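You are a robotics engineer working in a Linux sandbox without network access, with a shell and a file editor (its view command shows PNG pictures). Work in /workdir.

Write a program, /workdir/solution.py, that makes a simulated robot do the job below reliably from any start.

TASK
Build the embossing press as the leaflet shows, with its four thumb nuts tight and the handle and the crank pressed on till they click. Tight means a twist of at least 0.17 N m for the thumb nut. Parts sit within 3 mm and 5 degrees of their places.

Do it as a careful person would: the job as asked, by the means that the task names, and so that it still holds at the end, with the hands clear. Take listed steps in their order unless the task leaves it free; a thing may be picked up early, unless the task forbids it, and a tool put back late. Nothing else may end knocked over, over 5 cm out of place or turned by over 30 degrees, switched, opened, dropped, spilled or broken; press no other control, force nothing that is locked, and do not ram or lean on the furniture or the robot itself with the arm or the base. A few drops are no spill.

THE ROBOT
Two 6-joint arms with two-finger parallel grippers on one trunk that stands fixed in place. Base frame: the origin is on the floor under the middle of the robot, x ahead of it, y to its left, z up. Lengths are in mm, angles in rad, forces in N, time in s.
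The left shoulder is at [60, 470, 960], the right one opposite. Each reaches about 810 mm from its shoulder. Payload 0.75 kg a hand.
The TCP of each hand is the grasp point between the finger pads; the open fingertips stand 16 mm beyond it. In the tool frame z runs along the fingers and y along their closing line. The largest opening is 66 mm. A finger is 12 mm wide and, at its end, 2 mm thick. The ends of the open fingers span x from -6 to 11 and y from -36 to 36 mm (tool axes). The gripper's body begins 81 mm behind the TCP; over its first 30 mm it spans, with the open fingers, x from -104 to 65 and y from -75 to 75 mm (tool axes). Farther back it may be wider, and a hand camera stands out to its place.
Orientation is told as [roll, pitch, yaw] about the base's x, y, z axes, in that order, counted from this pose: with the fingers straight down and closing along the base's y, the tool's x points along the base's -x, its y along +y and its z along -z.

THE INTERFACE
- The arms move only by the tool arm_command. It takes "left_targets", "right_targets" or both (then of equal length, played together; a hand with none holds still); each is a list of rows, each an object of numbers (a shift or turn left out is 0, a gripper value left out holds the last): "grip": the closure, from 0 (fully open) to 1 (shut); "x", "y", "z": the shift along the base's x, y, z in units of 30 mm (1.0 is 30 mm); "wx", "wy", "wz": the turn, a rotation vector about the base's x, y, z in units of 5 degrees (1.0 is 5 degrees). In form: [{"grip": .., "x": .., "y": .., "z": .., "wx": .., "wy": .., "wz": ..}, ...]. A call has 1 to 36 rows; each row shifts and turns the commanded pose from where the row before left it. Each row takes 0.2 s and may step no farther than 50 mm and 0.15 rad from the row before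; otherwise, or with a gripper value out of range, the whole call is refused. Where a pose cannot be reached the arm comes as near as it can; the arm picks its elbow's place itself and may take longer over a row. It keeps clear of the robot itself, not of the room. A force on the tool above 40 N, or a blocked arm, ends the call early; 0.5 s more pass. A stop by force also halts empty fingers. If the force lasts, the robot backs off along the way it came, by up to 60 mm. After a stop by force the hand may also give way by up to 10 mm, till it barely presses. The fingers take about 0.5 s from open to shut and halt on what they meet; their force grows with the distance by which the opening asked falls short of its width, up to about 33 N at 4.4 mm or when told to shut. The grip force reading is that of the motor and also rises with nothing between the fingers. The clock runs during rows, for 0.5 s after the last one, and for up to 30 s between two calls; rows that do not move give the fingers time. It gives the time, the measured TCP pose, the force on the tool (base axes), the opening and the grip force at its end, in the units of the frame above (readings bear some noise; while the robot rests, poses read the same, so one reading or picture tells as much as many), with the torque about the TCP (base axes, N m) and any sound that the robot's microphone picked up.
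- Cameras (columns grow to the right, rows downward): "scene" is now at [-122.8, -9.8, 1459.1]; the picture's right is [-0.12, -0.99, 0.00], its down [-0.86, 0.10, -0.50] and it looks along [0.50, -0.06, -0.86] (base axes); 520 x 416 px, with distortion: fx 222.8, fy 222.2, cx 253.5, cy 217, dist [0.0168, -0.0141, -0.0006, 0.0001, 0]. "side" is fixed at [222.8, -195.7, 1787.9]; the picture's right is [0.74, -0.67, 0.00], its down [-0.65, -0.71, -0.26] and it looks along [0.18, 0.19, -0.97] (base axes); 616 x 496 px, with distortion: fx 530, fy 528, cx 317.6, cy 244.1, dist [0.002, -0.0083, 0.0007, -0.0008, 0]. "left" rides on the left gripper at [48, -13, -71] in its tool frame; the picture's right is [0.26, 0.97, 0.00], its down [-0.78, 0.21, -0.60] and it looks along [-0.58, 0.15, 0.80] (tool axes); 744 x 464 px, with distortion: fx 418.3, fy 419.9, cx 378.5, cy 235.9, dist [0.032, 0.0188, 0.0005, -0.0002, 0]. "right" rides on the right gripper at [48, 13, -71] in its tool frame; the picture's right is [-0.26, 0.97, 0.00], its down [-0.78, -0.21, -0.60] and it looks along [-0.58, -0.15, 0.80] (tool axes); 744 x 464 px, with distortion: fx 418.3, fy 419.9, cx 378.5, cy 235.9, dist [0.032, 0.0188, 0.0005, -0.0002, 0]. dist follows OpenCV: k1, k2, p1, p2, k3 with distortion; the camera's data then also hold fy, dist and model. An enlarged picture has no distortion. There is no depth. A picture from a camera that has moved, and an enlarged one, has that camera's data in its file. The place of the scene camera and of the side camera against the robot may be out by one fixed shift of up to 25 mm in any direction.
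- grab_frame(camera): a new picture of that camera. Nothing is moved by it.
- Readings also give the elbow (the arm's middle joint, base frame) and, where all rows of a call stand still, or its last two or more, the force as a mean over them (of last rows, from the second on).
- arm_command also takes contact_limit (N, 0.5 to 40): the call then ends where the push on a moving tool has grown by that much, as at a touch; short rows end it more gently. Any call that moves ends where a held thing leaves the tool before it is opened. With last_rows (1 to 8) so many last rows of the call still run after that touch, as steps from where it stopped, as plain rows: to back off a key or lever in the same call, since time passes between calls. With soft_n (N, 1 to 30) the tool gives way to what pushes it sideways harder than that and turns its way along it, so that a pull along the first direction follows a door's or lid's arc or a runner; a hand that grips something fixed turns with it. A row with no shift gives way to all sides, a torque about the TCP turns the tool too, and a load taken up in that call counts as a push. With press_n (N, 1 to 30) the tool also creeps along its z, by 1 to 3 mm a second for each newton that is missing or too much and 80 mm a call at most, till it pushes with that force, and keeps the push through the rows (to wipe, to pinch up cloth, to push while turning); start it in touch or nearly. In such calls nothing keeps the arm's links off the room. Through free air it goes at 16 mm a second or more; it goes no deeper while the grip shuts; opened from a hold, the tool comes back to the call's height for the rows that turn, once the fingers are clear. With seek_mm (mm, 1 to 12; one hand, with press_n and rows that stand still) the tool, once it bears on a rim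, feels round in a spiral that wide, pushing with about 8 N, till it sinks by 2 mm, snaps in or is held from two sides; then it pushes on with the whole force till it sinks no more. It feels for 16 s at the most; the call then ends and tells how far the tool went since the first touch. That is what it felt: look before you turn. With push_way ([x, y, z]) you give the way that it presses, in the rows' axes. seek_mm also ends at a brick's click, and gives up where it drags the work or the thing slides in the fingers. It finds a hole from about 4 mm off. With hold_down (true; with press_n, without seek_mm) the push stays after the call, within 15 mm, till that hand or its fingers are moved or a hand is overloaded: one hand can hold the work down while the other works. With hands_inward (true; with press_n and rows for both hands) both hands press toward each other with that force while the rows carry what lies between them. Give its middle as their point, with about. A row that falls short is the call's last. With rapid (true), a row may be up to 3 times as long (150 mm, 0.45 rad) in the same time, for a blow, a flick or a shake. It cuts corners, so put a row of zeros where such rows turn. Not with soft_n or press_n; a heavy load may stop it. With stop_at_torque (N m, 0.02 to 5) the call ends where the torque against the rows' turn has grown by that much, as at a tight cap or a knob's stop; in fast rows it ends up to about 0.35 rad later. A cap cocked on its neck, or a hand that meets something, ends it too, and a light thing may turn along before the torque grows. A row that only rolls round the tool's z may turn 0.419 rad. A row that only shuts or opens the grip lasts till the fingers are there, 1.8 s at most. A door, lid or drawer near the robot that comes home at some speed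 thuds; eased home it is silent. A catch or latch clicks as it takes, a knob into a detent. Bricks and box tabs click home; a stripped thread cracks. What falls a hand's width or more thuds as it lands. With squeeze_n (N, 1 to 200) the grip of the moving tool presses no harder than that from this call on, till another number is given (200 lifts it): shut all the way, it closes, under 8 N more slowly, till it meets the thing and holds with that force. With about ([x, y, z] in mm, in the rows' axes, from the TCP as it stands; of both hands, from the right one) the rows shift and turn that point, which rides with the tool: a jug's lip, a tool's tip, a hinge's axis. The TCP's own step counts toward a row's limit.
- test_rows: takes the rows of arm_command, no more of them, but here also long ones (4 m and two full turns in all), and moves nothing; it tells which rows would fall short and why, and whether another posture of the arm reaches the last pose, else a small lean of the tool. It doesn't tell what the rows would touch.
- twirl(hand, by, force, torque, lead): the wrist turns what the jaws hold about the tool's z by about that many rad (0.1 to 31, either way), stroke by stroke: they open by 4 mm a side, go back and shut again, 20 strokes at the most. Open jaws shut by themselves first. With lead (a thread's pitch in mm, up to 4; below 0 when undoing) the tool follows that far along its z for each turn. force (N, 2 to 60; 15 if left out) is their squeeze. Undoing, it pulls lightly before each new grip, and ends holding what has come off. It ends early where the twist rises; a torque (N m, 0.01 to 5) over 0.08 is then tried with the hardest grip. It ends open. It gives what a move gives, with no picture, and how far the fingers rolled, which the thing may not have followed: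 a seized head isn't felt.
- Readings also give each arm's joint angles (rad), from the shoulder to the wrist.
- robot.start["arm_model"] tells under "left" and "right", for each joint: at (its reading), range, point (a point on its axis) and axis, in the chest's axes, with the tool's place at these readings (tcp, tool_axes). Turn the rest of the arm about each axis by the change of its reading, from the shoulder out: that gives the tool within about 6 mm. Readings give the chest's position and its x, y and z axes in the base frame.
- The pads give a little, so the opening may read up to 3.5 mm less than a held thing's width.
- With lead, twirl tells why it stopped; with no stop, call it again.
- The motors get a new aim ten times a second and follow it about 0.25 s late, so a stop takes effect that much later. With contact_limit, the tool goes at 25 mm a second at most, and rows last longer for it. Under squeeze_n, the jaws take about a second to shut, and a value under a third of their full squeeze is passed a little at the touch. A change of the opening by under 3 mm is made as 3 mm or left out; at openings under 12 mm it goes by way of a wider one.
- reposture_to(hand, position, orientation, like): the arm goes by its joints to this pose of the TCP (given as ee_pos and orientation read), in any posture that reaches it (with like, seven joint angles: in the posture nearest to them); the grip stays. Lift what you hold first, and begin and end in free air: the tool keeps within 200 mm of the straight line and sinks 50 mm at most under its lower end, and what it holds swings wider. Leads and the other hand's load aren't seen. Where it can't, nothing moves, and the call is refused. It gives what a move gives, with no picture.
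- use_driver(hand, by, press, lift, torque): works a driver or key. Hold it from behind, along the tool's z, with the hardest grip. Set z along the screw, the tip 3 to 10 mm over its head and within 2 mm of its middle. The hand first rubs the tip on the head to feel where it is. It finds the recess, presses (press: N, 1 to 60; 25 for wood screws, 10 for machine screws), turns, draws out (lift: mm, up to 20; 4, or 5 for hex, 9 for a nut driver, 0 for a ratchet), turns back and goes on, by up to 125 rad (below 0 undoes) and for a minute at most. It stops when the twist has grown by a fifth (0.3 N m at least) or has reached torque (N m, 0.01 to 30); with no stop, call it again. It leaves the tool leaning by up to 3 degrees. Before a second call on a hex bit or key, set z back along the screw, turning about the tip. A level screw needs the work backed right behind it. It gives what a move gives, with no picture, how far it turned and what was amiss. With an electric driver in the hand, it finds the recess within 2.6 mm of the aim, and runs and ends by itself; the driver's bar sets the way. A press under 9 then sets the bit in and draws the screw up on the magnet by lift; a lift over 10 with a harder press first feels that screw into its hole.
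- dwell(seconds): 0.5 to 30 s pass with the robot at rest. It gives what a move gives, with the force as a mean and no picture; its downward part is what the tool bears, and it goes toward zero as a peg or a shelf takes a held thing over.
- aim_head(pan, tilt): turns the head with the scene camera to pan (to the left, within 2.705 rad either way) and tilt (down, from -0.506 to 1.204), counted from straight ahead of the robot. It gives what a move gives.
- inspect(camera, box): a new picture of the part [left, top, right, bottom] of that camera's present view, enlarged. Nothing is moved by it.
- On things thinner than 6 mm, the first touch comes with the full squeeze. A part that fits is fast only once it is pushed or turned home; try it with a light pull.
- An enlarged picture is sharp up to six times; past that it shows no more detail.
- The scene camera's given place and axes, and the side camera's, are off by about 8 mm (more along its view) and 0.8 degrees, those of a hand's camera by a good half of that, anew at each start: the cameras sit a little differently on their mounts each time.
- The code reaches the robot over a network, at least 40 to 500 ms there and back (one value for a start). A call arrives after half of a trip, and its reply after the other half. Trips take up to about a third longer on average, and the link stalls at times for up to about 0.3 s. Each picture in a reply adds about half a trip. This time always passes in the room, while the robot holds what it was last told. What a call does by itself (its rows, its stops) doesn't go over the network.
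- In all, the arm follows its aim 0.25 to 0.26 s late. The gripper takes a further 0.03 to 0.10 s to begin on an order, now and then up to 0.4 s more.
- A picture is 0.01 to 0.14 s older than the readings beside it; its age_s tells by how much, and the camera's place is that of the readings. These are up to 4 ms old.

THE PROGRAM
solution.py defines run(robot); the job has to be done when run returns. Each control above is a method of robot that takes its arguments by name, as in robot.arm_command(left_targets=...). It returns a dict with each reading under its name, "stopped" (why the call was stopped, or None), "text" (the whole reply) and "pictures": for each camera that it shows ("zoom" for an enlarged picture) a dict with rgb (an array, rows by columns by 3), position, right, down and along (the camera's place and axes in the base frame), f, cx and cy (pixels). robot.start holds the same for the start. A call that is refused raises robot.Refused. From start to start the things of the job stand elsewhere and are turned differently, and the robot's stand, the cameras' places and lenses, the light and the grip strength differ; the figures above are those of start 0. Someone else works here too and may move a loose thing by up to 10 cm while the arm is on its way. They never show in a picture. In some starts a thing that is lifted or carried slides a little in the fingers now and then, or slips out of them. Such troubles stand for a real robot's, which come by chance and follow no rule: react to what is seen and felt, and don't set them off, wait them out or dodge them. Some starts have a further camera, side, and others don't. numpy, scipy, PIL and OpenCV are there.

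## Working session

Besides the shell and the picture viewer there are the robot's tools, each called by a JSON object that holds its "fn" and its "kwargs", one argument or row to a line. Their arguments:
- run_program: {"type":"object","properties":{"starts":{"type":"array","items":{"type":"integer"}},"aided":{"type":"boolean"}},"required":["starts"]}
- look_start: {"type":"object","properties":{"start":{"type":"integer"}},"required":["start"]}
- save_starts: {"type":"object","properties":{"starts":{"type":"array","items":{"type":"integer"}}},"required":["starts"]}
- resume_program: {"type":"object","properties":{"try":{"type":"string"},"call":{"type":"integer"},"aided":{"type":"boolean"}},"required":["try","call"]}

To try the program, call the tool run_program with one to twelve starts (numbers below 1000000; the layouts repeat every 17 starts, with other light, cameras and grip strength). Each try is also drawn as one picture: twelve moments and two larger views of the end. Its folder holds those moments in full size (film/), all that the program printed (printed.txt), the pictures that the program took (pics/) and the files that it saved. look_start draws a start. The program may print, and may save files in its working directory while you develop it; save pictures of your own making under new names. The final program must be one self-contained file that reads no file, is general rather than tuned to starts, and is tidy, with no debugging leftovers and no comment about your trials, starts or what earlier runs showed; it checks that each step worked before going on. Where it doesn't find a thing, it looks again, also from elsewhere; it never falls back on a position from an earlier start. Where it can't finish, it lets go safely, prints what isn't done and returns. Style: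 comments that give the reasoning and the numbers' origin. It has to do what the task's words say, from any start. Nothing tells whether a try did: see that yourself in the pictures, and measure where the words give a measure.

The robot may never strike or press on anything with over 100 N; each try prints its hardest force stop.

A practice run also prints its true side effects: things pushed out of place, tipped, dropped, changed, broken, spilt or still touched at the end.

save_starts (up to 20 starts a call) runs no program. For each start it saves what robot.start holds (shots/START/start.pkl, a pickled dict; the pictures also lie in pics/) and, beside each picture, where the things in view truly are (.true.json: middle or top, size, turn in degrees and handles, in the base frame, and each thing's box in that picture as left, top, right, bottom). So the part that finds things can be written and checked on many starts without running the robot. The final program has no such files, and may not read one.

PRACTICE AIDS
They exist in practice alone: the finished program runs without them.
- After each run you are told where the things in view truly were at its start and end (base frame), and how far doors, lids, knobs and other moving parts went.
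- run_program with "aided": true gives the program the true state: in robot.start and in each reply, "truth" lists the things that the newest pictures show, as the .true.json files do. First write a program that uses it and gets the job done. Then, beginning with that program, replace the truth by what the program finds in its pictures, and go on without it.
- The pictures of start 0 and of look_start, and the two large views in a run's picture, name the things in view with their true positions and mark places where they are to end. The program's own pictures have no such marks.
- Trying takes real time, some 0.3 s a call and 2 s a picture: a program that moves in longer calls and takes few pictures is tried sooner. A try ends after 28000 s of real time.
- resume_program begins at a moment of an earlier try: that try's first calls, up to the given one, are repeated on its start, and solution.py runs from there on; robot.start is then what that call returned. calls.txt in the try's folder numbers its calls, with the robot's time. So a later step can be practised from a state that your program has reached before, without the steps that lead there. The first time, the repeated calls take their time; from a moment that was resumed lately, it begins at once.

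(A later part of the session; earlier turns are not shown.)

```bash
cd /workdir && cat src/e_belief.py src/f_arm.py src/g_sight.py src/h_plan.py
```

```text
# ----------------------------------------------------------------------------------------------
# What is known about where things are: one Kalman filter over the arms' errors, the cameras'
# mounts and the parts' poses. So every look at a part also calibrates the arm that looks.
# ----------------------------------------------------------------------------------------------

def lever(offset):
    """Turns a step about one point into the same motion about the point that far from it."""
    A = np.eye(6)
    A[:3, 3:] = -skew(offset)
    return A


class Thing:
    """A part or a camera. Its pose is kept in the axes of its holder: an arm, a part, or the room."""

    def __init__(self, kind, local, holder=None):
        self.kind, self.local, self.holder = kind, local, holder
        self.solids = SHAPES.get(kind, [])
        self.slot = None

    @property
    def frame(self):
        return np.eye(4) if self.holder is None else self.holder.T

    @property
    def T(self):
        return self.frame @ self.local

    @property
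    def body(self):
        return placed(self.solids, self.T)

    @property
    def corners(self):
        return apply(self.T, np.concatenate([s.corners for s in self.solids]))

    def motion(self, point):
        return lever(point - self.T[:3, 3]) @ np.kron(np.eye(2), self.frame[:3, :3])

    def correct(self, step):
        self.local = stepped(self.local, step)


class Belief:
    def __init__(self):
        self.items = []
        self.cov = np.zeros((0, 0))

    def add(self, item, cov):
        item.slot = np.arange(len(cov)) + len(self.cov)
        self.cov = np.pad(self.cov, (0, len(cov)))
        self.items.append(item)
        self.loosen(item.slot, cov)
        return item

    def loosen(self, slot, cov):
        self.cov[np.ix_(slot, slot)] += cov

    def forget(self, slot, cov):
        self.cov[slot] = self.cov[:, slot] = 0
        self.loosen(slot, cov)

    def put(self, thing, T, cov, holder=None):
        """The thing is now at T, give or take cov (room axes), and moves with that holder."""
        thing.holder = holder
        thing.local = inv(thing.frame) @ T
        self.forget(thing.slot, in_axes(thing.frame.T, cov))

    def sensitivity(self, thing, other):
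        """How the thing's pose, as seen from the other, changes with all the unknowns."""
        H = np.zeros((6, len(self.cov)))
        point = thing.T[:3, 3]
        for sign, link in ((1, thing), (-1, other)):
            while link is not None:
                H[:, link.slot] += sign * link.motion(point)
                link = link.holder
        return H

    def doubt(self, thing, other):
        H = self.sensitivity(thing, other)
        return H @ self.cov @ H.T + spread(0.02, 0.02, 0.01, 0.01)

    def learn(self, thing, camera, fit):
        """Take in a fit that was made with doubt(thing, camera) as its prior."""
        H, doubt = self.sensitivity(thing, camera), self.doubt(thing, camera)
        gain = self.cov @ H.T @ np.linalg.inv(doubt)
        left = np.linalg.inv(np.linalg.inv(doubt) + fit.information)
        self.cov -= gain @ (doubt - left) @ gain.T
        self.cov = (self.cov + self.cov.T) / 2
        seen = inv(camera.T) @ fit.T
        for _ in range(2):      # the second round makes up for the first being linear
            change = gain @ step_between(thing.T, camera.T @ seen)
            self.cov += np.diag((0.05 * change) ** 2)
            for item in self.items:
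                if change[item.slot].any():
                    item.correct(change[item.slot])


# ----------------------------------------------------------------------------------------------
# The arms.
# ----------------------------------------------------------------------------------------------

# A joint stops this far (rad) short of its aim, and sags by this much for each mm that its load
# stands out. Both come from comparing aims with readings; the rest is learnt move by move.
FRICTION = np.array([2.7, 13.2, 7.6, 3.0, 3.8, 2.5]) / 1e3
SAG = np.array([0, 4.3, 2.8, 3.0, 1.0, 0]) / 1e5
SCATTER = np.array([1.3, 3.0, 4.5, 2.0, 3.5, 2.5]) / 1e3
ROW_UNITS = np.array([30, 30, 30, 5 * DEG, 5 * DEG, 5 * DEG])
WIDEST = 66.0


class Trouble(Exception):
    """A step didn't work out; whoever asked for it may try another way."""


class Arm:
    """One arm. Postures q are in the terms of the readings; poses T are true ones.

    The filter's unknowns are the joints' zero errors, the error of the arm's stand, and the
    rounding of the present readings.
    """

    holder = None

    def __init__(self, robot, name, belief):
        self.robot, self.name, self.belief = robot, name, belief
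        self.side = 1 if name == "left" else -1
        self.chain = Chain(robot.start["arm_model"][name], robot.start["chest position"])
        self.zeros, self.rounding, self.stand = np.zeros(6), np.zeros(6), np.eye(4)
        # The task gives 2 to 6 degrees at the tool; pictures show that most of it is in the wrist.
        belief.add(self, np.diag(np.r_[[0.012] * 3, [0.04] * 3, [5] * 3, [0.008] * 3, [0] * 6] ** 2))
        self.q, self.squeeze, self.held = self.chain.at, None, None
        self.read(robot.start)
        self.guess_aim(np.zeros(6))

    def pose_at(self, q):
        return self.stand @ self.chain.pose(q + self.zeros + self.rounding)

    def posture(self, T, room=0.04):
        """The posture that puts the tool at T, or None."""
        q = self.chain.solve(inv(self.stand) @ T)
        if q is None or self.chain.room(q - self.zeros) < room:
            return None
        return q - self.zeros - self.rounding

    def motion(self, point):
        joints = np.kron(np.eye(2), self.stand[:3, :3]) @ self.chain.jacobian(self.q + self.zeros)
        joints = lever(point - self.T[:3, 3]) @ joints
        return np.c_[joints, lever(point - self.chain.shoulder), joints]

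    def correct(self, change):
        self.zeros, self.rounding = self.zeros + change[:6], self.rounding + change[12:]
        shoulder = pose(self.chain.shoulder)
        self.stand = stepped(shoulder, change[6:12]) @ inv(shoulder) @ self.stand
        self.T = self.pose_at(self.q)

    def read(self, reply):
        axes = Rotation.from_euler("xyz", reply[self.name + "_orientation"]).as_matrix() @ DOWN
        q = np.array(reply[self.name + "_joint angles"])[MOVING]
        # The pose is given more finely than the angles, so they are trimmed to it.
        miss = step_between(self.chain.pose(q), pose(reply[self.name + "_ee_pos"], axes))
        q = q + np.clip(np.linalg.lstsq(self.chain.jacobian(q), miss, rcond=None)[0], -0.01, 0.01)
        moved = np.abs(q - self.q)
        if moved.max() > 3e-4:
            # Encoder steps are 1.5 mrad; what the links flex by changes slowly with the posture.
            self.rounding = np.zeros(6)
            self.belief.forget(self.slot[12:], np.eye(6) * 0.0007 ** 2)
            self.belief.loosen(self.slot[:6], np.eye(6) * 0.0012 ** 2 * min(norm(moved), 1))
        self.q, self.T = q, self.pose_at(q)
        self.opening = reply[self.name + "_gripper_width"]
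        self.force = np.array(reply[self.name + "_ft_force"])
        self.reply = reply

    def sag(self, q):
        T, points, axes = self.chain.links(q)
        loads = np.array([points[4]] * 3 + [T[:3, 3]] * 3)
        return SAG * cross(axes.T, (loads - points).T)[2]

    def guess_aim(self, ways):
        """After a call that sets the aim by itself, the aim is taken to fit the readings."""
        self.aim = self.chain.pose(self.q + self.sag(self.q) + ways * FRICTION)
        self.bias, self.bias_doubt = np.zeros(6), 25 * SCATTER ** 2

    def call(self, control, **arguments):
        try:
            self.read(getattr(self.robot, control)(**arguments))
        except self.robot.Refused as refusal:
            raise Trouble(f"the {self.name} arm refused: {refusal}") from None
        return self.reply

    def send(self, aims, opening=None, **options):
        """Play rows that lead through these aims of the joints. Tells whether all were played."""
        rows, reached, aim = [], [], self.aim
        for q in aims:
            whole = step_between(aim, self.chain.pose(q))
            count = int(max(norm(whole[:3]) / 48, norm(whole[3:]) / 0.145)) + 1
            step = np.r_[np.round(whole[:3] / count, 1), np.round(whole[3:] / count, 4)]    # as the robot rounds
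            for _ in range(count):
                aim = stepped(aim, step)
                reached.append(aim)
                rows.append(dict(zip(("x", "y", "z", "wx", "wy", "wz"), (step / ROW_UNITS).tolist())))
        if opening is not None:
            rows[0]["grip"] = float(np.clip(1 - opening / WIDEST, 0, 1))
        for first in range(0, len(rows), 36):
            self.call("arm_command", **{self.name + "_targets": rows[first:first + 36]}, **options)
            self.aim = reached[first:first + 36][-1]
            if self.reply["stopped"]:
                self.aim = self.chain.pose(self.q)      # a stop makes the measured pose the aim
                self.bias_doubt += 9 * SCATTER ** 2
                return False
        return True

    def play(self, path, free=True, **options):
        """Follow postures, aiming ahead by each joint's friction. A joint that isn't to move is
        aimed at the middle of its dead band, where friction holds it fast."""
        path = np.array([self.q] * 3 + list(path))
        ways = np.clip((path[3:] - path[:-3]) / 0.002, -1, 1)
        ways = np.where(np.abs(path[3:] - path[2:-1]) > 0.002, np.sign(path[3:] - path[2:-1]), ways)
        done = self.send([q + self.sag(q) + self.bias + w * FRICTION for q, w in zip(path[3:], ways)], **options)
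        if done and free:
            self.bias_doubt += SCATTER ** 2 * (0.1 + 3 * min(norm(path[-1] - path[0]), 1))
            gain = np.abs(ways[-1]) * self.bias_doubt / (self.bias_doubt + SCATTER ** 2)
            self.bias = np.clip(self.bias + gain * (path[-1] - self.q), -0.08, 0.08)
            self.bias_doubt *= 1 - gain
        return done

    def line(self, goal, start=None, pitch=12.0, room=0.0):
        """Postures along the straight way to a pose, about pitch mm apart; None if out of reach."""
        start = self.T if start is None else start
        whole = step_between(start, goal)
        count = int(max(norm(whole[:3]), 200 * norm(whole[3:])) / pitch) + 1
        path = [self.posture(stepped(start, whole * (i + 1) / count), room) for i in range(count)]
        if any(q is None for q in path) or (count > 1 and np.abs(np.diff(path, axis=0)).max() > 1.0):
            return None
        return path

    def slide(self, goal, pitch=12.0, **options):
        path = self.line(goal, pitch=pitch, room=-0.1)
        if path is None:
            raise Trouble(f"the {self.name} arm doesn't reach")
        return self.play(path, **options)

    def miss(self, goal):
        """How far off the tool is, in mm; a turn counts as it shows 40 mm from the TCP."""
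        step = step_between(self.T, goal)
        return max(norm(step[:3] * (1, 1, 0.7)), 40 * norm(step[3:]))

    def settle(self, goal, within, tries=5):
        for _ in range(tries):
            if self.miss(goal) < within:
                break
            self.slide(goal)
        return self.miss(goal) < 2 * within

    def grip(self, opening, squeeze=None):
        options = {} if squeeze in (None, self.squeeze) else {"squeeze_n": squeeze}
        self.squeeze = squeeze or self.squeeze
        row = {"grip": float(np.clip(1 - opening / WIDEST, 0, 1))}
        self.call("arm_command", **{self.name + "_targets": [row, row]}, **options)


# ----------------------------------------------------------------------------------------------
# Looking at things.
# ----------------------------------------------------------------------------------------------

TABLE = 740.0       # heights count from the table's top; a different stand shows as an error of the arms


class Camera(Thing):
    def __init__(self, robot, name, picture, local, holder=None):
        super().__init__(name, local, holder)
        self.robot = robot
        self.f, self.centre = picture["f"], np.array([picture["cx"], picture["cy"]])
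        self.size = np.array(picture["rgb"].shape[1::-1])

    def look(self, points=None, margin=6.0):
        """An enlarged picture that holds the points with a margin (mm), or else the whole view."""
        low, high = np.zeros(2), self.size
        if points is not None:
            local = apply(inv(self.T), points)
            depth = np.maximum(local[:, 2:], 20)
            low = np.clip(self.centre + self.f * ((local[:, :2] - margin) / depth).min(0), 0, self.size)
            high = np.clip(self.centre + self.f * ((local[:, :2] + margin) / depth).max(0), 0, self.size)
        extent = self.size * np.clip(((high - low) / self.size).max(), 1 / 6, 1)    # sharp up to six times
        corner = np.clip((low + high - extent) / 2, 0, self.size - extent)
        reply = self.robot.inspect(camera=self.kind, box=[int(v) for v in np.r_[corner, corner + extent]])
        view = View(reply["pictures"]["zoom"], self.T)
        view.camera = self
        return view


class Sight:
    """The robot's arms and cameras, and the parts that it knows of."""

    def __init__(self, robot):
        self.robot, self.belief, self.parts = robot, Belief(), []
        self.arms = [Arm(robot, name, self.belief) for name in ("left", "right")]
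        for arm in self.arms:
            picture = robot.start["pictures"][arm.name]
            mount = inv(arm.T) @ camera_pose(picture)
            arm.camera = self.belief.add(Camera(robot, arm.name, picture, mount, arm), spread(5, 5, 0.7, 0.7))
            arm.fingers = self.belief.add(Thing("fingers", np.eye(4), arm), spread(0.05, 0.05, 0.05, 0.05))

    def screens(self, view, thing):
        """All that may hide some of the thing in this view."""
        middle = thing.corners.mean(0)
        reach = norm(thing.corners - middle).max() + 15
        sight = np.linspace(view.eye, middle, 30)
        solids = [s for arm in self.arms if thing is not arm.fingers for s in fingers(arm.opening, arm.T)]
        solids += [s for arm in self.arms if view.camera is not arm.camera for s in placed(PALM, arm.T)]
        for part in self.parts:
            if part is not thing and norm(sight - part.T[:3, 3]).min() < reach + 130:
                solids += part.body
        return [s for s in solids if norm(sight - s.middle).min() < reach + s.reach]

    def fit(self, view, thing):
        """Search the view for the thing as widely as the doubt about it asks."""
        view.T = view.camera.T
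        doubt = self.belief.doubt(thing, view.camera)
        deviation = np.sqrt(np.diag(doubt))
        pitch = np.clip(6 / norm(thing.corners - thing.corners.mean(0)).max(), 4 * DEG, 12 * DEG)

        def angles(sigma, most):
            count = min(int(2.2 * sigma / pitch + 0.3), most)
            return np.arange(-count, count + 1) * pitch

        turns, leans = angles(deviation[5], 5), angles(deviation[3:5].max(), 1)
        return locate(view, thing.solids, thing.T, doubt, self.screens(view, thing), 1.5 + 3 * deviation[:3].max(),
                      turns, leans)

    def see(self, view, thing, least=0.5):
        """Find the thing near where it should be and learn from that. Tells whether it is there."""
        fit = self.fit(view, thing)
        if fit.quality >= least:
            self.belief.learn(thing, view.camera, fit)
            view.T = view.camera.T
        return fit.quality >= least


# ----------------------------------------------------------------------------------------------
# Planning: where the fingers may take a part, and ways that touch nothing.
# ----------------------------------------------------------------------------------------------

PAD = np.array([3.6, 0.0, 12.0])    # the middle of a fingertip's face, in the tool's axes
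STEEPEST = 56 * DEG                 # a hand that leans more than this brings its rail near the table


class Grasp:
    """The tool's pose in a part's axes: its pads at a point, closing along y when yaw is 0,
    leaning about the closing line, and tipped across it."""

    def __init__(self, point, width, yaw, lean=0.0, tip=0.0, cost=0.0, pad=PAD):
        self.T = pose(point, rot(Z * yaw) @ DOWN @ rot(X * tip) @ rot(Y * lean)) @ pose(-pad)
        self.width, self.cost = width, cost


def pinches(axis, width, points, tips=(0,), cost=0.0):
    """Grasps that close along x or y at any lean; later points are the less good ones."""
    quarter = 0 if axis is Y else np.pi / 2
    return [Grasp(point, width, quarter + half, lean * DEG, tip * DEG, cost + 0.3 * rank)
            for rank, point in enumerate(points) for half in (0, np.pi) for tip in tips
            for lean in np.arange(-180, 180, 7.5)]


def both_ends(axis, width, x, y, heights, cost=0.0):
    return [g for s in SIDES for g in pinches(axis, width, [(s * x, s * y, z) for z in heights], cost=cost)]


def plate_grasps(tip):
    """A feed plate is thin enough to be held from corner to corner of its edges, by a hand that is
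    tipped toward one of them; the pads' height is set by the finger that reaches less far."""
    drop = 22 * np.sin(abs(tip))
    return [Grasp((0, 0, 38), 44 * np.cos(tip) + 8 * np.sin(abs(tip)), half, lean * DEG, tip, pad=PAD - Z * drop)
            for half in (0, np.pi) for lean in np.arange(-30, 31, 10)]


GRASPS = {
    "frame": both_ends(X, 16, 0, 26, [55]) + both_ends(Y, 22.8, 0, 24.6, [60], 1.0),
    "block": pinches(X, 23.2, [(0, 0, z) for z in (11, 14, 16)]) + pinches(Y, 34, [(0, 0, 14)], cost=3),
    "pad": pinches(X, 23.2, [(0, 0, z) for z in (6, 7.5)]),
    "steel roller": pinches(Y, 27, [(0, 0, -4)], range(-30, 31, 10)),
    "brass roller": pinches(Y, 26.4, [(0, 0, -4)], range(-30, 31, 10)),
    "guard": pinches(Y, 41, [(0, 0, 62), (0, 0, 68)]) + both_ends(X, 17, 0, 18, [70], 3.0),
    "feed plate": [g for tip in (0, -30, 30) for g in plate_grasps(tip * DEG)],
    "bridge": pinches(Y, 44, [(0, 0, 3), (0, 0, 5)]),
    "nut": [Grasp((0, 0, 7), 24.4, yaw * DEG, lean * DEG, pad=PAD * (lean != 0, 1, 1))
            for yaw in range(0, 360, 30) for lean in range(-50, 51, 10)],
    "handle": pinches(Y, 12, [(0, 0, 23)]) + both_ends(X, 16, 30, 0, [10]),
    "crank": pinches(Y, 16, [(9, 0, 0)], range(-180, 180, 15)),
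}


def cloud(solids, every=1):
    """Points along the solids' edges, each with its radius."""
    return np.concatenate([s.edges[::every, [0, 1, 2, 12]] for s in solids] + [np.zeros((0, 4))])


def gap(solids, T, points):
    """The least distance (negative: overlap) between solids at pose T and a cloud, up to 30 mm."""
    local, least = apply(inv(T), points[:, :3]), 30.0
    for solid in solids:
        near = norm(local - solid.middle) < solid.reach + 30 + points[:, 3]
        if near.any():
            least = min(least, (-depth_in([solid], local[near]) - points[near, 3]).min())
    return least


class Obstacles:
    def __init__(self, solids, floor=TABLE):
        self.solids, self.floor = solids, floor
        self.points = cloud(solids, 2)
        self.middles = np.array([s.middle for s in solids]).reshape(-1, 3)
        self.reaches = np.array([s.reach for s in solids])

    def clearance(self, movers, T):
        """How near the movers, given in the axes of T, come to anything."""
        points = cloud(movers, 2)
        points[:, :3] = apply(T, points[:, :3])
        low, high = points[:, :3].min(0) - 45, points[:, :3].max(0) + 45
        least = min((points[:, 2] - points[:, 3]).min() - self.floor,
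                    gap(movers, T, self.points[((self.points[:, :3] > low) & (self.points[:, :3] < high)).all(1)]))
        points = points[points[:, 2] < TABLE + 150]         # nothing stands higher than the press
        near = norm(self.middles - T[:3, 3]) < self.reaches + 110
        return min(least, gap(list(itertools.compress(self.solids, near)), np.eye(4), points))


def backed(T, distance):
    return T @ pose(-Z * distance)


def lean_of(T):
    return np.arccos(np.clip(-T[2, 2], -1, 1))


def within_reach(arm, T):
    """The pose, drawn toward the shoulder as far as is needed to reach it."""
    inward = unit((arm.chain.shoulder - backed(T, 200)[:3, 3]) * (1, 1, 0))
    return next((near for d in range(0, 200, 10) if arm.posture(near := shifted(T, inward * d), 0.0) is not None), None)


def sweep(arm, start, end):
    """Postures that go by the joints from one posture to another, at some 170 mm a second."""
    far = norm(arm.chain.pose(end)[:3, 3] - arm.chain.pose(start)[:3, 3])
    return list(np.linspace(start, end, int(max(far / 35, np.abs(end - start).max() / 0.12)) + 2)[1:])


def route(arm, goal, movers, obstacles):
    """A way to the goal: direct if that is free, else rising first and coming down at the end."""
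    start = arm.T
    slack = [obstacles.clearance(movers, T) - 2 for T in (start, goal)]
    low, high = sorted((start[2, 3], goal[2, 3]))
    for height in (low, high + 25, high + 70, high + 120, high + 180):
        over = [T if T[2, 3] >= height else within_reach(arm, shifted(T, Z * (height - T[2, 3]))) for T in (start, goal)]
        if over[0] is None or over[1] is None:
            continue
        up = [arm.q] if over[0] is start else arm.line(over[0], pitch=25)
        top, down = arm.posture(over[1], 0.0), arm.line(goal, over[1], pitch=20)
        if up is None or top is None or down is None:
            continue
        path = up + sweep(arm, up[-1], top) + down
        # A moving arm trails and cuts corners, so it wants 18 mm of room except near the two ends.
        if all(obstacles.clearance(movers, T) > min(18, *(s + 0.15 * norm(T[:3, 3] - end[:3, 3])
                                                          for s, end in zip(slack, (start, goal))))
               for T in map(arm.pose_at, path)):
            return path
    return None
```

```bash
cd /workdir && cat dev/build.py dev/hooks.py dev/exp0.py dev/exp1.py /tmp/e3.py dev/lg.sh dev/mont.py dev/vis.py dev/dims.py
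```

```text
import sys,glob,re
# build.py [experiment.py] : src/*.py (+ experiment, whose run() overrides) -> solution.py
s=''.join(open(f).read() for f in sorted(glob.glob('/workdir/src/*.py')))
for f in sys.argv[1:]: s+='\n\n'+open(f).read()
compile(s,'solution.py','exec'); open('/workdir/solution.py','w').write(s); print(s.count('\n'),'lines')
# ---- dev only: recording, overlays
import pickle, time, os, traceback
np.set_printoptions(suppress=True, linewidth=200, precision=1)
_LOG = open('log.txt', 'w', buffering=1)
class Rec:
    def __init__(s, r):
        s._r = r; s.start = r.start; s.Refused = r.Refused; s.n = 0; s.t = 0; s.truth = r.start.get('truth'); s.pics = 0
        global REC; REC = s
    def __getattr__(s, name):
        if name.startswith('__'): raise AttributeError(name)
        def f(**k):
            out = getattr(s._r, name)(**k); s.n += 1; s.t = out.get('t', s.t); s.truth = out.get('truth') or s.truth
            s.pics += name in ('inspect', 'grab_frame')
            extra = [l for l in out['text'].split('\n') if not l.startswith(('t:', 'left', 'right', 'chest', 'head'))]
            if name not in ('inspect', 'grab_frame') and (extra or out['stopped']): log('   !', name, out['stopped'], ' | '.join(extra)[:400])
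            return out
        return f
    def __getstate__(s): return {}
def log(*a): print('[%d %.0fs]' % (REC.n, REC.t), *a, file=_LOG)
def sd(step): return step / [1, 1, 1, DEG, DEG, DEG]
def overlay(view, items, name):
    im = cv2.LUT(view.rgb[:, :, ::-1].copy(), (255 * (np.arange(256) / 255) ** .75).astype(np.uint8))
    for solids, T, scr, col in items:
        o = Outline(view, solids, T, scr, most=500)
        if len(o.points):
            for p in o.seen(view, T)[1]: cv2.circle(im, tuple(int(x) for x in p * 16), 10, col, -1, cv2.LINE_AA, 4)
    cv2.putText(im, name, (3, 16), 0, .6, (0, 0, 0), 3); cv2.putText(im, name, (3, 16), 0, .6, (0, 255, 255), 1)
    os.makedirs('o', exist_ok=True); cv2.imwrite('o/' + name.replace(' ', '_') + '.jpg', im)
_fit = Sight.fit
def _fit2(self, view, thing, *a, **k):
    t0 = time.process_time(); f = _fit(self, view, thing, *a, **k); t1 = time.process_time() - t0
    d = np.sqrt(np.diag(self.belief.doubt(thing, view.camera)))
    log('   fit', view.camera.kind[0], thing.kind, 'q %.2f n %d' % (f.quality, len(f.hits)), 'd', sd(step_between(thing.T, f.T)), 'sd', sd(d), '%.1fs' % t1)
    overlay(view, [(thing.solids, f.T, self.screens(view, thing), (0, 255, 0) if f.quality > .5 else (0, 0, 255))], '%04d %s %.2f' % (REC.n, thing.kind, f.quality))
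    return f
Sight.fit = _fit2
NAMES = {'press base': ('base', (-9, 0, 55)), 'side frame': ('frame', (0, 0, 36.5)), 'bronze bearing block': ('block', (0, 0, 14)), 'pressure pad': ('pad', (0, 0, 5)),
         'plain steel roller': ('steel roller', (5.5, 0, 0)), 'ribbed brass roller': ('brass roller', (-4, 0, 0)), 'feed plate': ('feed plate', (0, 0, 20.5)),
         'gear guard': ('guard', (0, 0, 38)), 'top bridge': ('bridge', (0, 0, 4)), 'thumb nut': ('nut', (0, 0, 7))}
def true_pose(t):
    kind, c = NAMES[t['name']]
    return kind, flat_pose(*t['centre'], (t['yaw'] - 90 * ('roller' in kind)) * DEG) @ pose(-np.array(c))
import sys, types
def _module():
    m = types.ModuleType(__name__); m.__dict__.update(globals()); sys.modules[__name__] = m
def save(S, tag=''):
    _module()
    class P(pickle.Pickler):
        def persistent_id(s, o): return 'robot' if isinstance(o, Rec) else None
    with open('state%d.pkl' % REC.n, 'wb') as f: P(f).dump(S)
    log('SAVED', tag)
def load(path):
    _module()
    class U(pickle.Unpickler):
        def persistent_load(s, p): return REC
        def find_class(s, m, n): return globals()[n] if m == '<run_path>' else super().find_class(m, n)
    REC.n = int(path.split('state')[-1][:-4])
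    return U(open(path, 'rb')).load()
def swing(arm,T,**k):
    q=arm.posture(T); n=int(max(norm(step_between(arm.T,T)[:3])/35,np.abs(q-arm.q).max()/.11))+1
    arm.play(np.linspace(arm.q,q,n+1)[1:],**k)
def view_pose(arm,P,dist,lean=None,roll=0):
    r=unit((P-arm.chain.shoulder)*[1,1,0]); az=np.arctan2(r[1],r[0])
    for l in np.arange(0 if lean is None else lean,1.2,.1):
        R=rot(Z*az)@rot(-Y*l)@DOWN@rot(Z*roll); T=pose(axes=R); C=T@arm.camera.local
        T=shifted(T,P-C[:3,3]-dist*unit(C[:3,:3]@[0,-.15,1]))
        if arm.posture(T,.15) is not None: return T
def setup(robot):
    S=Sight(robot)
    for arm in S.arms:
        T=pose((520,arm.side*330,1180),rot(-1.1*Y)@DOWN); swing(arm,T); log('miss',sd(step_between(T,arm.T)))
        for o in (66,20):
            if o<66: arm.grip(o)
            arm.fingers.solids=fingers(arm.opening); S.see(arm.camera.look(),arm.fingers)
        log(arm.camera.local[:3,3],rotvec(arm.camera.local)*100)
        swing(arm,pose((300,arm.side*400,1080),DOWN),opening=66)
    for t in robot.start['truth']:
        k,T=true_pose(t); S.parts.append(S.belief.add(Thing(k,T),spread(3,.3 if k!='base' else .02,.1,2)))
    return S
def calib(robot):
    S=setup(robot); base=S.parts[0]; base.local[2,3]=740
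    for arm in S.arms:
        for roll,lean in ((0,0),(1.2,.3),(-1.2,0)):
            T=view_pose(arm,apply(base.T,(0,0,30)),290,lean,roll); swing(arm,T)
            S.see(arm.camera.look(),base)
        swing(arm,pose((300,arm.side*400,1080),DOWN))
    return S
def G(tip,yaw=0,lean=0,side=0):
    return pose(tip,rot(Z*yaw)@DOWN@rot(Y*lean)@rot(X*side))@pose((-3.65,0,-TIP))
def st(arm,tag,goal=None):
    r=arm.reply; log(tag,'' if goal is None else sd(step_between(goal,arm.T)),'F',arm.force,r[arm.name+'_wrist_torque'],'w',arm.opening,r[arm.name+'_gripper_force'])
def pick(S,arm,part,g,opening,up=45,squeeze=200):
    swing(arm,shifted(part.T@g,Z*(up+90)),opening=66); arm.slide(shifted(part.T@g,Z*up))
    S.see(arm.camera.look(part.corners),part)
    arm.slide(shifted(part.T@g,Z*up*.6),opening=opening); arm.slide(part.T@g,pitch=5); arm.settle(part.T@g,1); st(arm,'at',part.T@g)
    arm.grip(0,squeeze); st(arm,'shut',part.T@g)
    S.belief.put(part,part.T,spread(1.5,1,2,2),arm)
def peek(cam,name,pts=None):
    v=cam.look(pts); overlay(v,[],'%04d %s'%(REC.n,name)); return v
def obst(S,*but,floor=TABLE): return Obstacles([s for p in S.parts if p not in but for s in p.body],floor)
def travel(S,arm,goal,**k):
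    mv=fingers(max(arm.opening,k.get('opening',0)))+PALM+(placed(arm.held.solids,arm.held.local) if arm.held else [])
    t=time.process_time(); p=route(arm,goal,mv,obst(S,arm.held)); 
    if p is None: raise Trouble('no route')
    arm.play(p,**k); log('travel',len(p),'%.1fs'%(time.process_time()-t),sd(step_between(goal,arm.T)))
def plan(S,part,goals,entry,short=0,arms=None):
    t=time.process_time(); c=[]
    for arm in arms or S.arms:
        for g in GRASPS[part.kind]:
            P=part.T@g.T
            if lean_of(P)>STEEPEST or arm.posture(P) is None or arm.posture(shifted(P,Z*30)) is None: continue
            for i,goal in enumerate(goals):
                Q=shifted(goal@g.T,Z*short)
                if lean_of(Q)>STEEPEST or arm.posture(Q,.1) is None or arm.posture(shifted(Q,Z*(entry+15)),.1) is None: continue
                c.append((g.cost+3*(lean_of(P)+lean_of(Q)),arm,g,i,P,Q))
    c.sort(key=lambda x:x[0]); o=obst(S,part,floor=part.corners[:,2].min()); o2=obst(S,part); best=None
    for cost,arm,g,i,P,Q in c:
        if best and cost>best[0]: break
        a=o.clearance(fingers(g.width+12)+PALM,P); b=o2.clearance(fingers(g.width+2)+PALM,Q)
        cost+=2*max(0,1.5-a)+2*max(0,1.5-b)
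        if not best or cost<best[0]: best=(cost,arm,g,i,a,b)
    log('plan',part.kind,len(c),best[1].name,'cost %.1f clear %.1f %.1f lean %.0f'%(best[0],best[4],best[5],lean_of(part.T@best[2].T)/DEG),best[2].T[:3,3],'%.1fs'%(time.process_time()-t))
    return best[1:4]
def take(S,arm,part,g):
    travel(S,arm,backed(part.T@g.T,55),opening=66)
    if not S.see(arm.camera.look(part.corners,12),part): raise Trouble('not seen')
    arm.slide(backed(part.T@g.T,35),opening=g.width+14); arm.slide(backed(part.T@g.T,2),pitch=5); arm.settle(part.T@g.T,.9); st(arm,'at',part.T@g.T)
    arm.grip(0,200); st(arm,'shut',part.T@g.T)
    if abs(arm.opening-g.width)>4: raise Trouble('missed')
    S.belief.put(part,part.T,spread(1.2,1,2,2),arm); arm.held=part
    arm.slide(shifted(arm.T,Z*30),pitch=4); st(arm,'lifted')
    S.see(arm.camera.look(part.corners),part); log('inhand',sd(step_between(inv(g.T),part.local)))
def insert(S,arm,part,seat,entry,refs,short=0,tol=.45,up=Z,over=3,let=True):
    goal=lambda h:shifted(seat(),up*h)@inv(part.local)
    def err(h): 
        d=apply(shifted(seat(),up*h),KEY)-apply(part.T,KEY); return norm(d-np.outer(d@up,up)).max()
    KEY=np.array([[0,10,0],[0,-10,0]])
    def look():
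        v=arm.camera.look(); S.belief.loosen(part.slot,spread(.2,.2,.3,.3)); S.see(v,part)
        for r in refs: S.see(v,r)
    travel(S,arm,goal(entry+14)); look()
    height=lambda:(part.T[:3,3]-seat()[:3,3])@up
    def settle(h):
        for k in range(8):
            arm.slide(goal(h),free=h>entry)
            if err(h)<tol and arm.miss(goal(h))<1.2: break
        log('settled',k+1,'%.2f'%err(h))
    settle(entry+4); look()
    if err(entry+4)>tol+.15: settle(entry+4)
    end=short if short else -over; nxt=entry-6; stuck=0
    while True:
        nxt0=height(); h=max(nxt,end); arm.slide(goal(h),pitch=2.5,free=False); now=height()
        if h==end and now<short+2.8: st(arm,'seated %.1f'%now,goal(h)); break
        nxt=h-12
        if now-h>(3.5 if h>now-9 and nxt0-h<11 else 5.5) or h==end:
            st(arm,'STUCK at %.1f'%now,goal(h)); stuck+=1
            if stuck>5:
                if now<short+6: break
                raise Trouble('stuck')
            arm.slide(goal(now+3),free=False); look(); settle(now+3); nxt=now-6
    if not let: return
    release(S,arm,part,refs)
def release(S,arm,part,refs,by=7):
    arm.play([arm.q],free=False); T=part.T; arm.grip(arm.opening+by); st(arm,'open'); arm.held=None
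    S.belief.put(part,T,spread(.7,3,1.5,1.5),S.parts[0])
    for r in refs: S.belief.loosen(r.slot,spread(.4,.02,.05,.3))
    arm.slide(backed(arm.T,30),pitch=5,free=False); arm.slide(within_reach(arm,shifted(arm.T,Z*max(10,TABLE+140-arm.T[2,3])))); arm.grip(66)
    travel(S,arm,view_pose(arm,part.corners.mean(0),215)); v=arm.camera.look(np.r_[S.parts[0].corners,part.corners])
    for r in refs+[part]: S.see(v,r); log('     ',r.kind,sd(step_between(np.eye(4),r.local)))
def park(S,arm): travel(S,arm,pose((300,arm.side*400,1080),DOWN))
def fitpart(S,part,seat,entry,refs,halves=(0,np.pi),short=0,**k):
    arm,g,i=plan(S,part,[seat()@turn(Z*a) for a in halves],entry,short)
    for o in S.arms:
        if o is not arm and o.T[2,3]<1060: park(S,o)
    take(S,arm,part,g); insert(S,arm,part,lambda:seat()@turn(Z*halves[i]),entry,refs,short,**k); save(S,part.kind); return arm
def level(T): return flat_pose(*T[:3,3],yaw_of(T))

def reshape(S):
    for p in S.parts: p.solids=SHAPES[p.kind]
def axle(a,b):
    p,q=(apply(x.T,(0,0,AXLE)) for x in (a,b)); return flat_pose(*(p+q)/2,np.arctan2(*(q-p)[1::-1]))
def inframe(fr,z): return level(fr.T@pose((0,0,73)))@pose((0,0,z-73))
def run(robot):
  try:
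    robot=Rec(robot); S=load('/workdir/runs/020_start5/state244.pkl'); L,R=S.arms; base=S.parts[0]; P=S.parts; reshape(S)
    park(S,L); travel(S,R,view_pose(R,apply(base.T,(0,0,40)),260)); v=R.camera.look(base.corners)
    for i in (0,2,1,6,5): S.see(v,P[i]); log('     ',P[i].kind,sd(step_between(np.eye(4),P[i].local)))
    fitpart(S,P[9],lambda:axle(P[6],P[5]),19,[base,P[6],P[5]],halves=(0,))
    for b,fr in ((P[3],P[2]),(P[4],P[1])): fitpart(S,b,lambda:inframe(fr,34),39,[base,fr])
    fitpart(S,P[10],lambda:axle(P[3],P[4]),19,[base,P[3],P[4]],halves=(0,))
    for b,fr in ((P[7],P[2]),(P[8],P[1])): fitpart(S,b,lambda:inframe(fr,62),11,[base,fr],short=6)
  except Exception: log(traceback.format_exc()[-400:])
#!/bin/bash
# lg.sh RUN : short log (fits only when poor)
for d in /workdir/runs/$1*; do echo == $d; awk '!/ fit /||/q 0\.[0-5]/' $d/log.txt | grep -v -E "travel|lifted|\] at |inhand" | sed 's/ sd .*//; s/\] \[[-0-9., ]*\] w/] w/; s/  */ /g' | cut -c1-${2:-150}; done
#!/usr/bin/env python3
# mont.py out cols scale [-r] files...
import sys,cv2,numpy as np
out,cols,sc=sys.argv[1],int(sys.argv[2]),float(sys.argv[3]); fs=sys.argv[4:]
rot=fs[0]=='-r'
if rot: fs=fs[1:]
ims=[]
for f in fs:
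    i=cv2.imread(f)
    if rot: i=i[::-1,::-1].copy()
    i=cv2.resize(i,None,fx=sc,fy=sc,interpolation=cv2.INTER_AREA if sc<1 else cv2.INTER_CUBIC)
    cv2.putText(i,f.split('/')[-1][:-4],(3,12),0,0.4,(0,255,255),1); ims.append(i)
H=max(i.shape[0] for i in ims);W=max(i.shape[1] for i in ims)
n=-(-len(ims)//cols); M=np.zeros((n*H,cols*W,3),np.uint8)
for k,i in enumerate(ims): M[k//cols*H:k//cols*H+i.shape[0],k%cols*W:k%cols*W+i.shape[1]]=i
cv2.imwrite(out,M); print(M.shape)
import sys,json,glob,pickle,os
import numpy as np,cv2
np.set_printoptions(suppress=True,linewidth=220,precision=2)
for f in sorted(glob.glob('/workdir/src/*.py')): exec(compile(open(f).read(),f,'exec'))
def loadpic(path):
    j=json.load(open(path[:-3]+'json')); j['rgb']=cv2.imread(path)[:,:,::-1]; return j
def draw(view,items,im=None,sc=1):
    if im is None: im=cv2.resize(view.rgb[:,:,::-1],None,fx=sc,fy=sc,interpolation=cv2.INTER_CUBIC).copy()
    for it in items:
        solids,T=it[:2]; o=Outline(view,solids,T,it[2] if len(it)>2 else ())
        for p in o.seen(view,T)[1]:
            cv2.circle(im,tuple(int(x) for x in ((p+.5)*sc-.5)*16),12,it[3] if len(it)>3 else (0,255,0),-1,cv2.LINE_AA,4)
    return im
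def sheet(ims,cols,path,sc=1):
    ims=[cv2.resize(i,None,fx=sc,fy=sc,interpolation=cv2.INTER_AREA) for i in ims]
    H=max(i.shape[0] for i in ims);W=max(i.shape[1] for i in ims)
    n=-(-len(ims)//cols); M=np.zeros((n*H,cols*W,3),np.uint8)
    for k,i in enumerate(ims): M[k//cols*H:k//cols*H+i.shape[0],k%cols*W:k%cols*W+i.shape[1]]=i
    cv2.imwrite(path,M)
from vis import *
S=(-1,1)
def base(p):
    s=[box((p['x0'],p['x0']+186),(-62,62),(p['z0'],p['h']),'teal',p['r'],pitch=3)]
    for a in S:
        for b in S:
            s.append(rod(Z,(a*p['sx'],b*p['sy'],0),(p['h'],p['sh']),p['sr'],'steel',(0,p['sb']),pitch=3))
            s.append(rod(Z,(a*p['px'],b*p['py'],0),(p['h'],p['ph']),p['pr'],'steel',(0,p['pb'])))
        s.append(rod(Z,(p['gx'],a*p['gy'],0),(p['h'],p['ph']),p['pr'],'steel',(0,p['pb'])))
    return joined(*s)
def frame(p): return joined(*[box((-8,8),(a*p['g'],a*36),(0,p['h']),'teal',0.05,holes=[(0,a*26,p['hr'])]) for a in S],box((-8,8),(-p['g'],p['g']),(0,p['s']),'teal',0.05))
def block(p):
    w,b,l,h=p['w'],p['b'],p['l'],p['h']
    return joined(box((-w,w),(-p['s'],p['s']),(0,p['f']),'bronze'),*[box((-w,w),(a*p['s'],a*b),(0,h),'bronze') for a in S],*[box((c*p['i'],c*w),(a*b,a*l),(0,h),'bronze') for a in S for c in S])
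def pad(p):
    w,b,l,h=p['w'],p['b'],p['l'],p['h']
    return joined(box((-w,w),(-b,b),(0,h),'black'),*[box((c*p['i'],c*w),(a*b,a*l),(0,h),'black') for a in S for c in S])
def bridge(p): return joined(box((-p['m'],p['m']),(-p['w'],p['w']),(0,8),'teal',holes=[(a*p['hx'],0,p['hr']) for a in S]),*[box((a*p['m'],a*78),(-36,36),(0,8),'teal',holes=[(a*p['sx'],b*26,p['sr']) for b in S]) for a in S])
O=(0,0,0)
def brass(p): return joined(rod(X,O,(-p['l'],p['l']),p['r'],'brass'),rod(X,O,(-p['g1'],-p['l']),p['s'],'steel'),rod(X,O,(p['l'],p['e']),p['s'],'steel'),rod(X,O,(-p['g0'],-p['g1']),p['gr'],'white'))
def steel(p): return joined(*brass(p),rod(X,O,(p['e'],p['e2']),p['s2'],'steel',(0,1)))
def guard(p): return joined(box((-p['w'],p['b']),(-p['l'],p['l']),(0,76),'red',.6),box((p['b'],p['w']),(-p['l'],p['l']),(76-p['t'],76),'red',.6),*[box((p['b'],p['w']),(a*p['i'],a*p['l']),(0,76-p['t']),'red',.6) for a in S],*[rod(Z,(p['x'],a*p['y'],0),(0,p['h']),p['r'],'red',bore=p['br']) for a in S])
def nut(p): return [rod(Z,O,(0,14),p['r'],'yellow',bore=p['b'])]
def handle(p): return joined(box((-p['l'],p['l']),(-p['w'],p['w']),(p['u'],p['h']),'black',2),*[box((a*p['i'],a*p['l']),(-p['w'],p['w']),(0,p['u']+3),'black',2) for a in S],*[rod(Z,(a*30,0,0),(-p['p'],0),p['pr'],'black',(1,0)) for a in S])
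def crank(p): return joined(rod(X,O,(0,p['h']),p['hr'],'black',bore=4.3),box((p['h'],p['a']),(-p['y0'],p['y1']),(-p['w'],p['w']),'black',2),rod(X,(0,p['ky'],0),(p['a'],p['k']),p['kr'],'red',(0,1.5)))
def plate(p): return joined(box((-50,50),(-22,22),(p['u'],41),'white',p['r']),*[rod(Z,(a*p['x'],p['y'],0),(0,p['u']),p['lr'],'white') for a in S])
P=dict(base=dict(x0=-103,z0=0.5,h=10,r=1,sx=67,sy=26,sh=110,sr=3,sb=1,px=37,py=40,ph=22,pr=3,pb=1,gx=-90,gy=28),
frame=dict(g=13.5,h=73,hr=3.7,s=10),block=dict(w=11.5,b=12.7,l=17,h=28,s=5.6,f=17,i=8.9),pad=dict(w=11.5,b=12.7,l=17,h=10,i=8.9),
bridge=dict(m=53,w=22,hx=30,hr=3.7,sx=67,sr=3.8),brass=dict(l=53,r=13.5,g1=82,g0=89,gr=15.5,s=5,e=79),steel=dict(l=53,r=13.5,g1=82,g0=89,gr=15.5,s=5,e=82,e2=98,s2=4),
guard=dict(w=8.5,b=-5.5,l=21,t=3,i=18,x=0,y=28,h=14,r=7,br=3.6),nut=dict(r=12.4,b=3.5),handle=dict(l=38,w=6,u=20,h=30,i=22,p=7,pr=3),
crank=dict(h=16,hr=8,a=22,y0=8,y1=40,w=7,ky=32,k=48,kr=8),plate=dict(u=33,r=1.5,x=37,y=0,lr=7))
def corner_ref(view,solids,T): pass
def solve(name,obs,fixed=(),it=4):
    "obs: list of [view,T]; numeric parameter jacobian by nearest-sample matching"
    from scipy.spatial import cKDTree
    fn=globals()[name]; p=P[name]; keys=[k for k in p if k not in fixed]
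    for _ in range(it):
        sol=fn(p); alts=[fn({**p,k:p[k]+0.02}) for k in keys]
        H=np.eye(len(keys))/1.5**2; g=np.zeros(len(keys)); qs=[]
        for ob in obs:
            v,T=ob[:2]; scr=ob[2] if len(ob)>2 else ()
            f=refine(v,sol,T,T,spread(3,3,1.5,3),scr,doubt=spread(.7,.7,.5,.5)); T=ob[1]=f.T; qs.append(f.quality)
            o=Outline(v,sol,T,scr,most=9999); w,px,n=o.seen(v,T)
            if len(px)<20: continue
            found,cl=edge_candidates(v,px,n,6,o.expected); b=cl**2*np.exp(-.5*(found/2.2)**2); t=b.sum(1)+1e-9; r=(b*found).sum(1)/t; W=t/(t+.25)
            Jp=[]
            for a in alts:
                o2=Outline(v,a,T,scr,most=9999); d,i=cKDTree(np.c_[o2.points,o2.tangents*3]).query(np.c_[o.points,o.tangents*3])
                j=((o2.seen(v,T)[1][i]-px)*n).sum(1)/0.02; j[np.abs(j)>2*v.f/norm(T[:3,3]-v.eye)]=0; Jp.append(j)
            Jp=np.array(Jp).T
            Jt=np.array([((o.seen(v,stepped(T,e*1e-4))[1]-px)*n).sum(1)/1e-4 for e in np.eye(6)]).T
            A=Jt.T@(Jt*W[:,None])+np.linalg.inv(spread(3,3,1,3)); B=Jt.T@(Jp*W[:,None]); Ai=np.linalg.inv(A)
            H+=Jp.T@(Jp*W[:,None])-B.T@Ai@B; g+=Jp.T@(W*r)-B.T@Ai@(Jt.T@(W*r))
        d=np.linalg.solve(H,g)
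        for k,x in zip(keys,d): p[k]+=x
    sd=np.sqrt(np.diag(np.linalg.inv(H)))
    print(name,' '.join('%s=%.2f(%.2f)'%(k,p[k],s) for k,s in zip(keys,sd)),'q',np.round(qs,2))
def pic(run,n): return View(loadpic(f'/workdir/runs/{run}/pics/{n:03d}_zoom.png'))
def find(name,v,T,reach=25,turns=(0,),tilt=2):
    return [v,locate(v,globals()[name](P[name]),T,spread(20,4,tilt,5),reach=reach,turns=turns).T]
```

View /workdir/v/leaf.png

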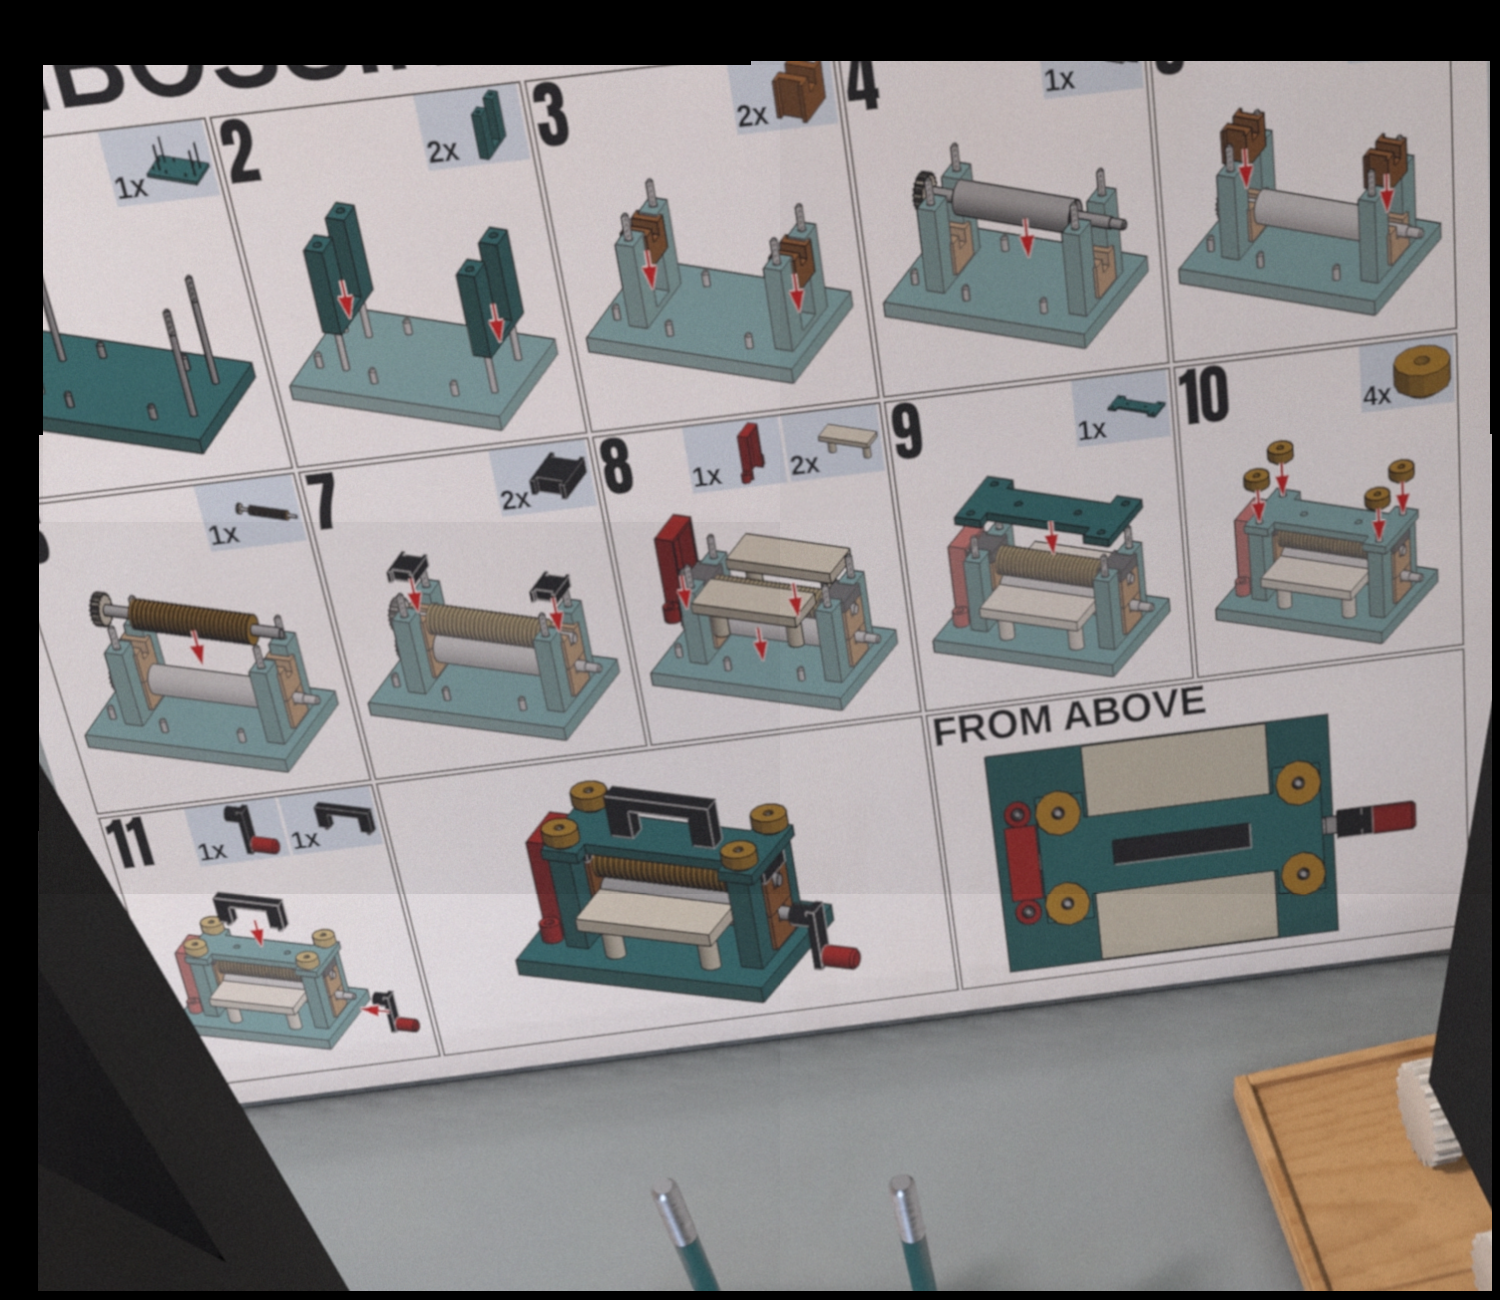

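```bash
cd /workdir && cut -c1-190 runs/021_start5/log.txt; ls runs/021_start5 runs/021_start5/o
```

```text
[245 330s] travel 21 0.1s [-1.   2.8  1.8  0.3 -0.8  0.9]
[246 333s] travel 13 0.0s [ 0.4 -0.1 -1.9 -0.1  0.   0.4]
[247 333s]    fit r base q 0.82 n 322 d [-0.1 -1.3  0.3 -0.  -0.   0.2] sd [2.  1.9 1.4 0.2 0.2 0.3] 0.1s
[247 333s]       base [361.7 -20.1 740.    0.    0.1   4. ]
[247 333s]    fit r frame q 0.91 n 169 d [ 0.1  0.3 -0.1 -0.  -0.1 -0.1] sd [0.2 0.3 0.3 0.2 0.2 0.2] 0.0s
[247 333s]       frame [-65.7  -0.8  15.7  -0.   -0.2  -0. ]
[247 333s]    fit r frame q 0.88 n 292 d [ 0.3 -0.4 -0.   0.2 -0.1 -0.2] sd [0.2 0.3 0.3 0.2 0.1 0.2] 0.0s
[247 333s]       frame [ 66.1  -1.3  15.8  -0.1   0.6 179.4]
[247 333s]    fit r block q 0.90 n 169 d [-0.3  0.3  0.4  0.1 -0.2  0.2] sd [0.7 0.7 3.  1.5 1.5 1.5] 0.0s
[247 333s]       block [-65.9  -2.1  22.4  -0.    1.1 179.8]
[247 333s]    fit r block q 0.91 n 182 d [-0.4  0.8 -0.5  0.2 -0.7 -0.8] sd [0.7 0.7 3.  1.5 1.5 1.5] 0.0s
[247 333s]       block [ 67.   -1.3  21.9  -0.9   0.5 179.3]
[247 333s] plan steel roller 84 right cost 0.0 clear 7.0 6.2 lean 0 [3.6 0.  8. ] 0.2s
[248 341s] travel 17 0.0s [ 3.2 -2.5 -0.2  0.3 -0.  -0.5]
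[249 341s]    fit r steel roller q 0.84 n 155 d [-2.1  1.5 -0.3  0.   0.1  0.3] sd [4.2 3.9 2.2 0.3 0.3 2. ] 0.1s
[252 345s] at [0.1 0.1 0.4 0.  0.1 0.2] F [-5.3 -1.9  1.2] [-0.04, -0.03, 0.03] w 41.0 0.1
[253 346s] shut [0.5 0.3 0.3 0.  0.1 0.2] F [-3.4 -0.2  1.4] [-0.05, 0.07, 0.0] w 26.2 30.8
[254 348s] lifted  F [ 1.7  0.1 -6.3] [-0.08, -0.11, 0.03] w 26.2 30.7
[255 348s]    fit r steel roller q 0.87 n 152 d [ 0.6  1.3  1.4  0.1 -0.9  0.1] sd [1.2 1.2 1.  2.  2.  2. ] 0.2s
[255 348s] inhand [ 1.   0.1 -1.1 -1.   0.1  0.1]
[255 348s] e(S,part.kind); return arm
                        ~~~~~~^^^^^^^^^^^^^^^^^^^^^^^^^^^^^^^^^^^^^^^^^^^^^^^^^^^^^^^^^^^^^^^^^
  File "solution.py", line 1232, in insert
    travel(S,arm,goal(entry+14)); look()
    ~~~~~~^^^^^^^^^^^^^^^^^^^^^^
  File "solution.py", line 1195, in travel
    if p is None: raise Trouble('no route')
                  ^^^^^^^^^^^^^^^^^^^^^^^^^
<run_path>.Trouble: no route

runs/021_start5:
calls.txt
film
film.png
log.txt
o
pics
printed.txt
solution.py

runs/021_start5/o:
0247_base_0.82.jpg
0247_block_0.90.jpg
0247_block_0.91.jpg
0247_frame_0.88.jpg
0247_frame_0.91.jpg
0249_steel_roller_0.84.jpg
0255_steel_roller_0.87.jpg
```

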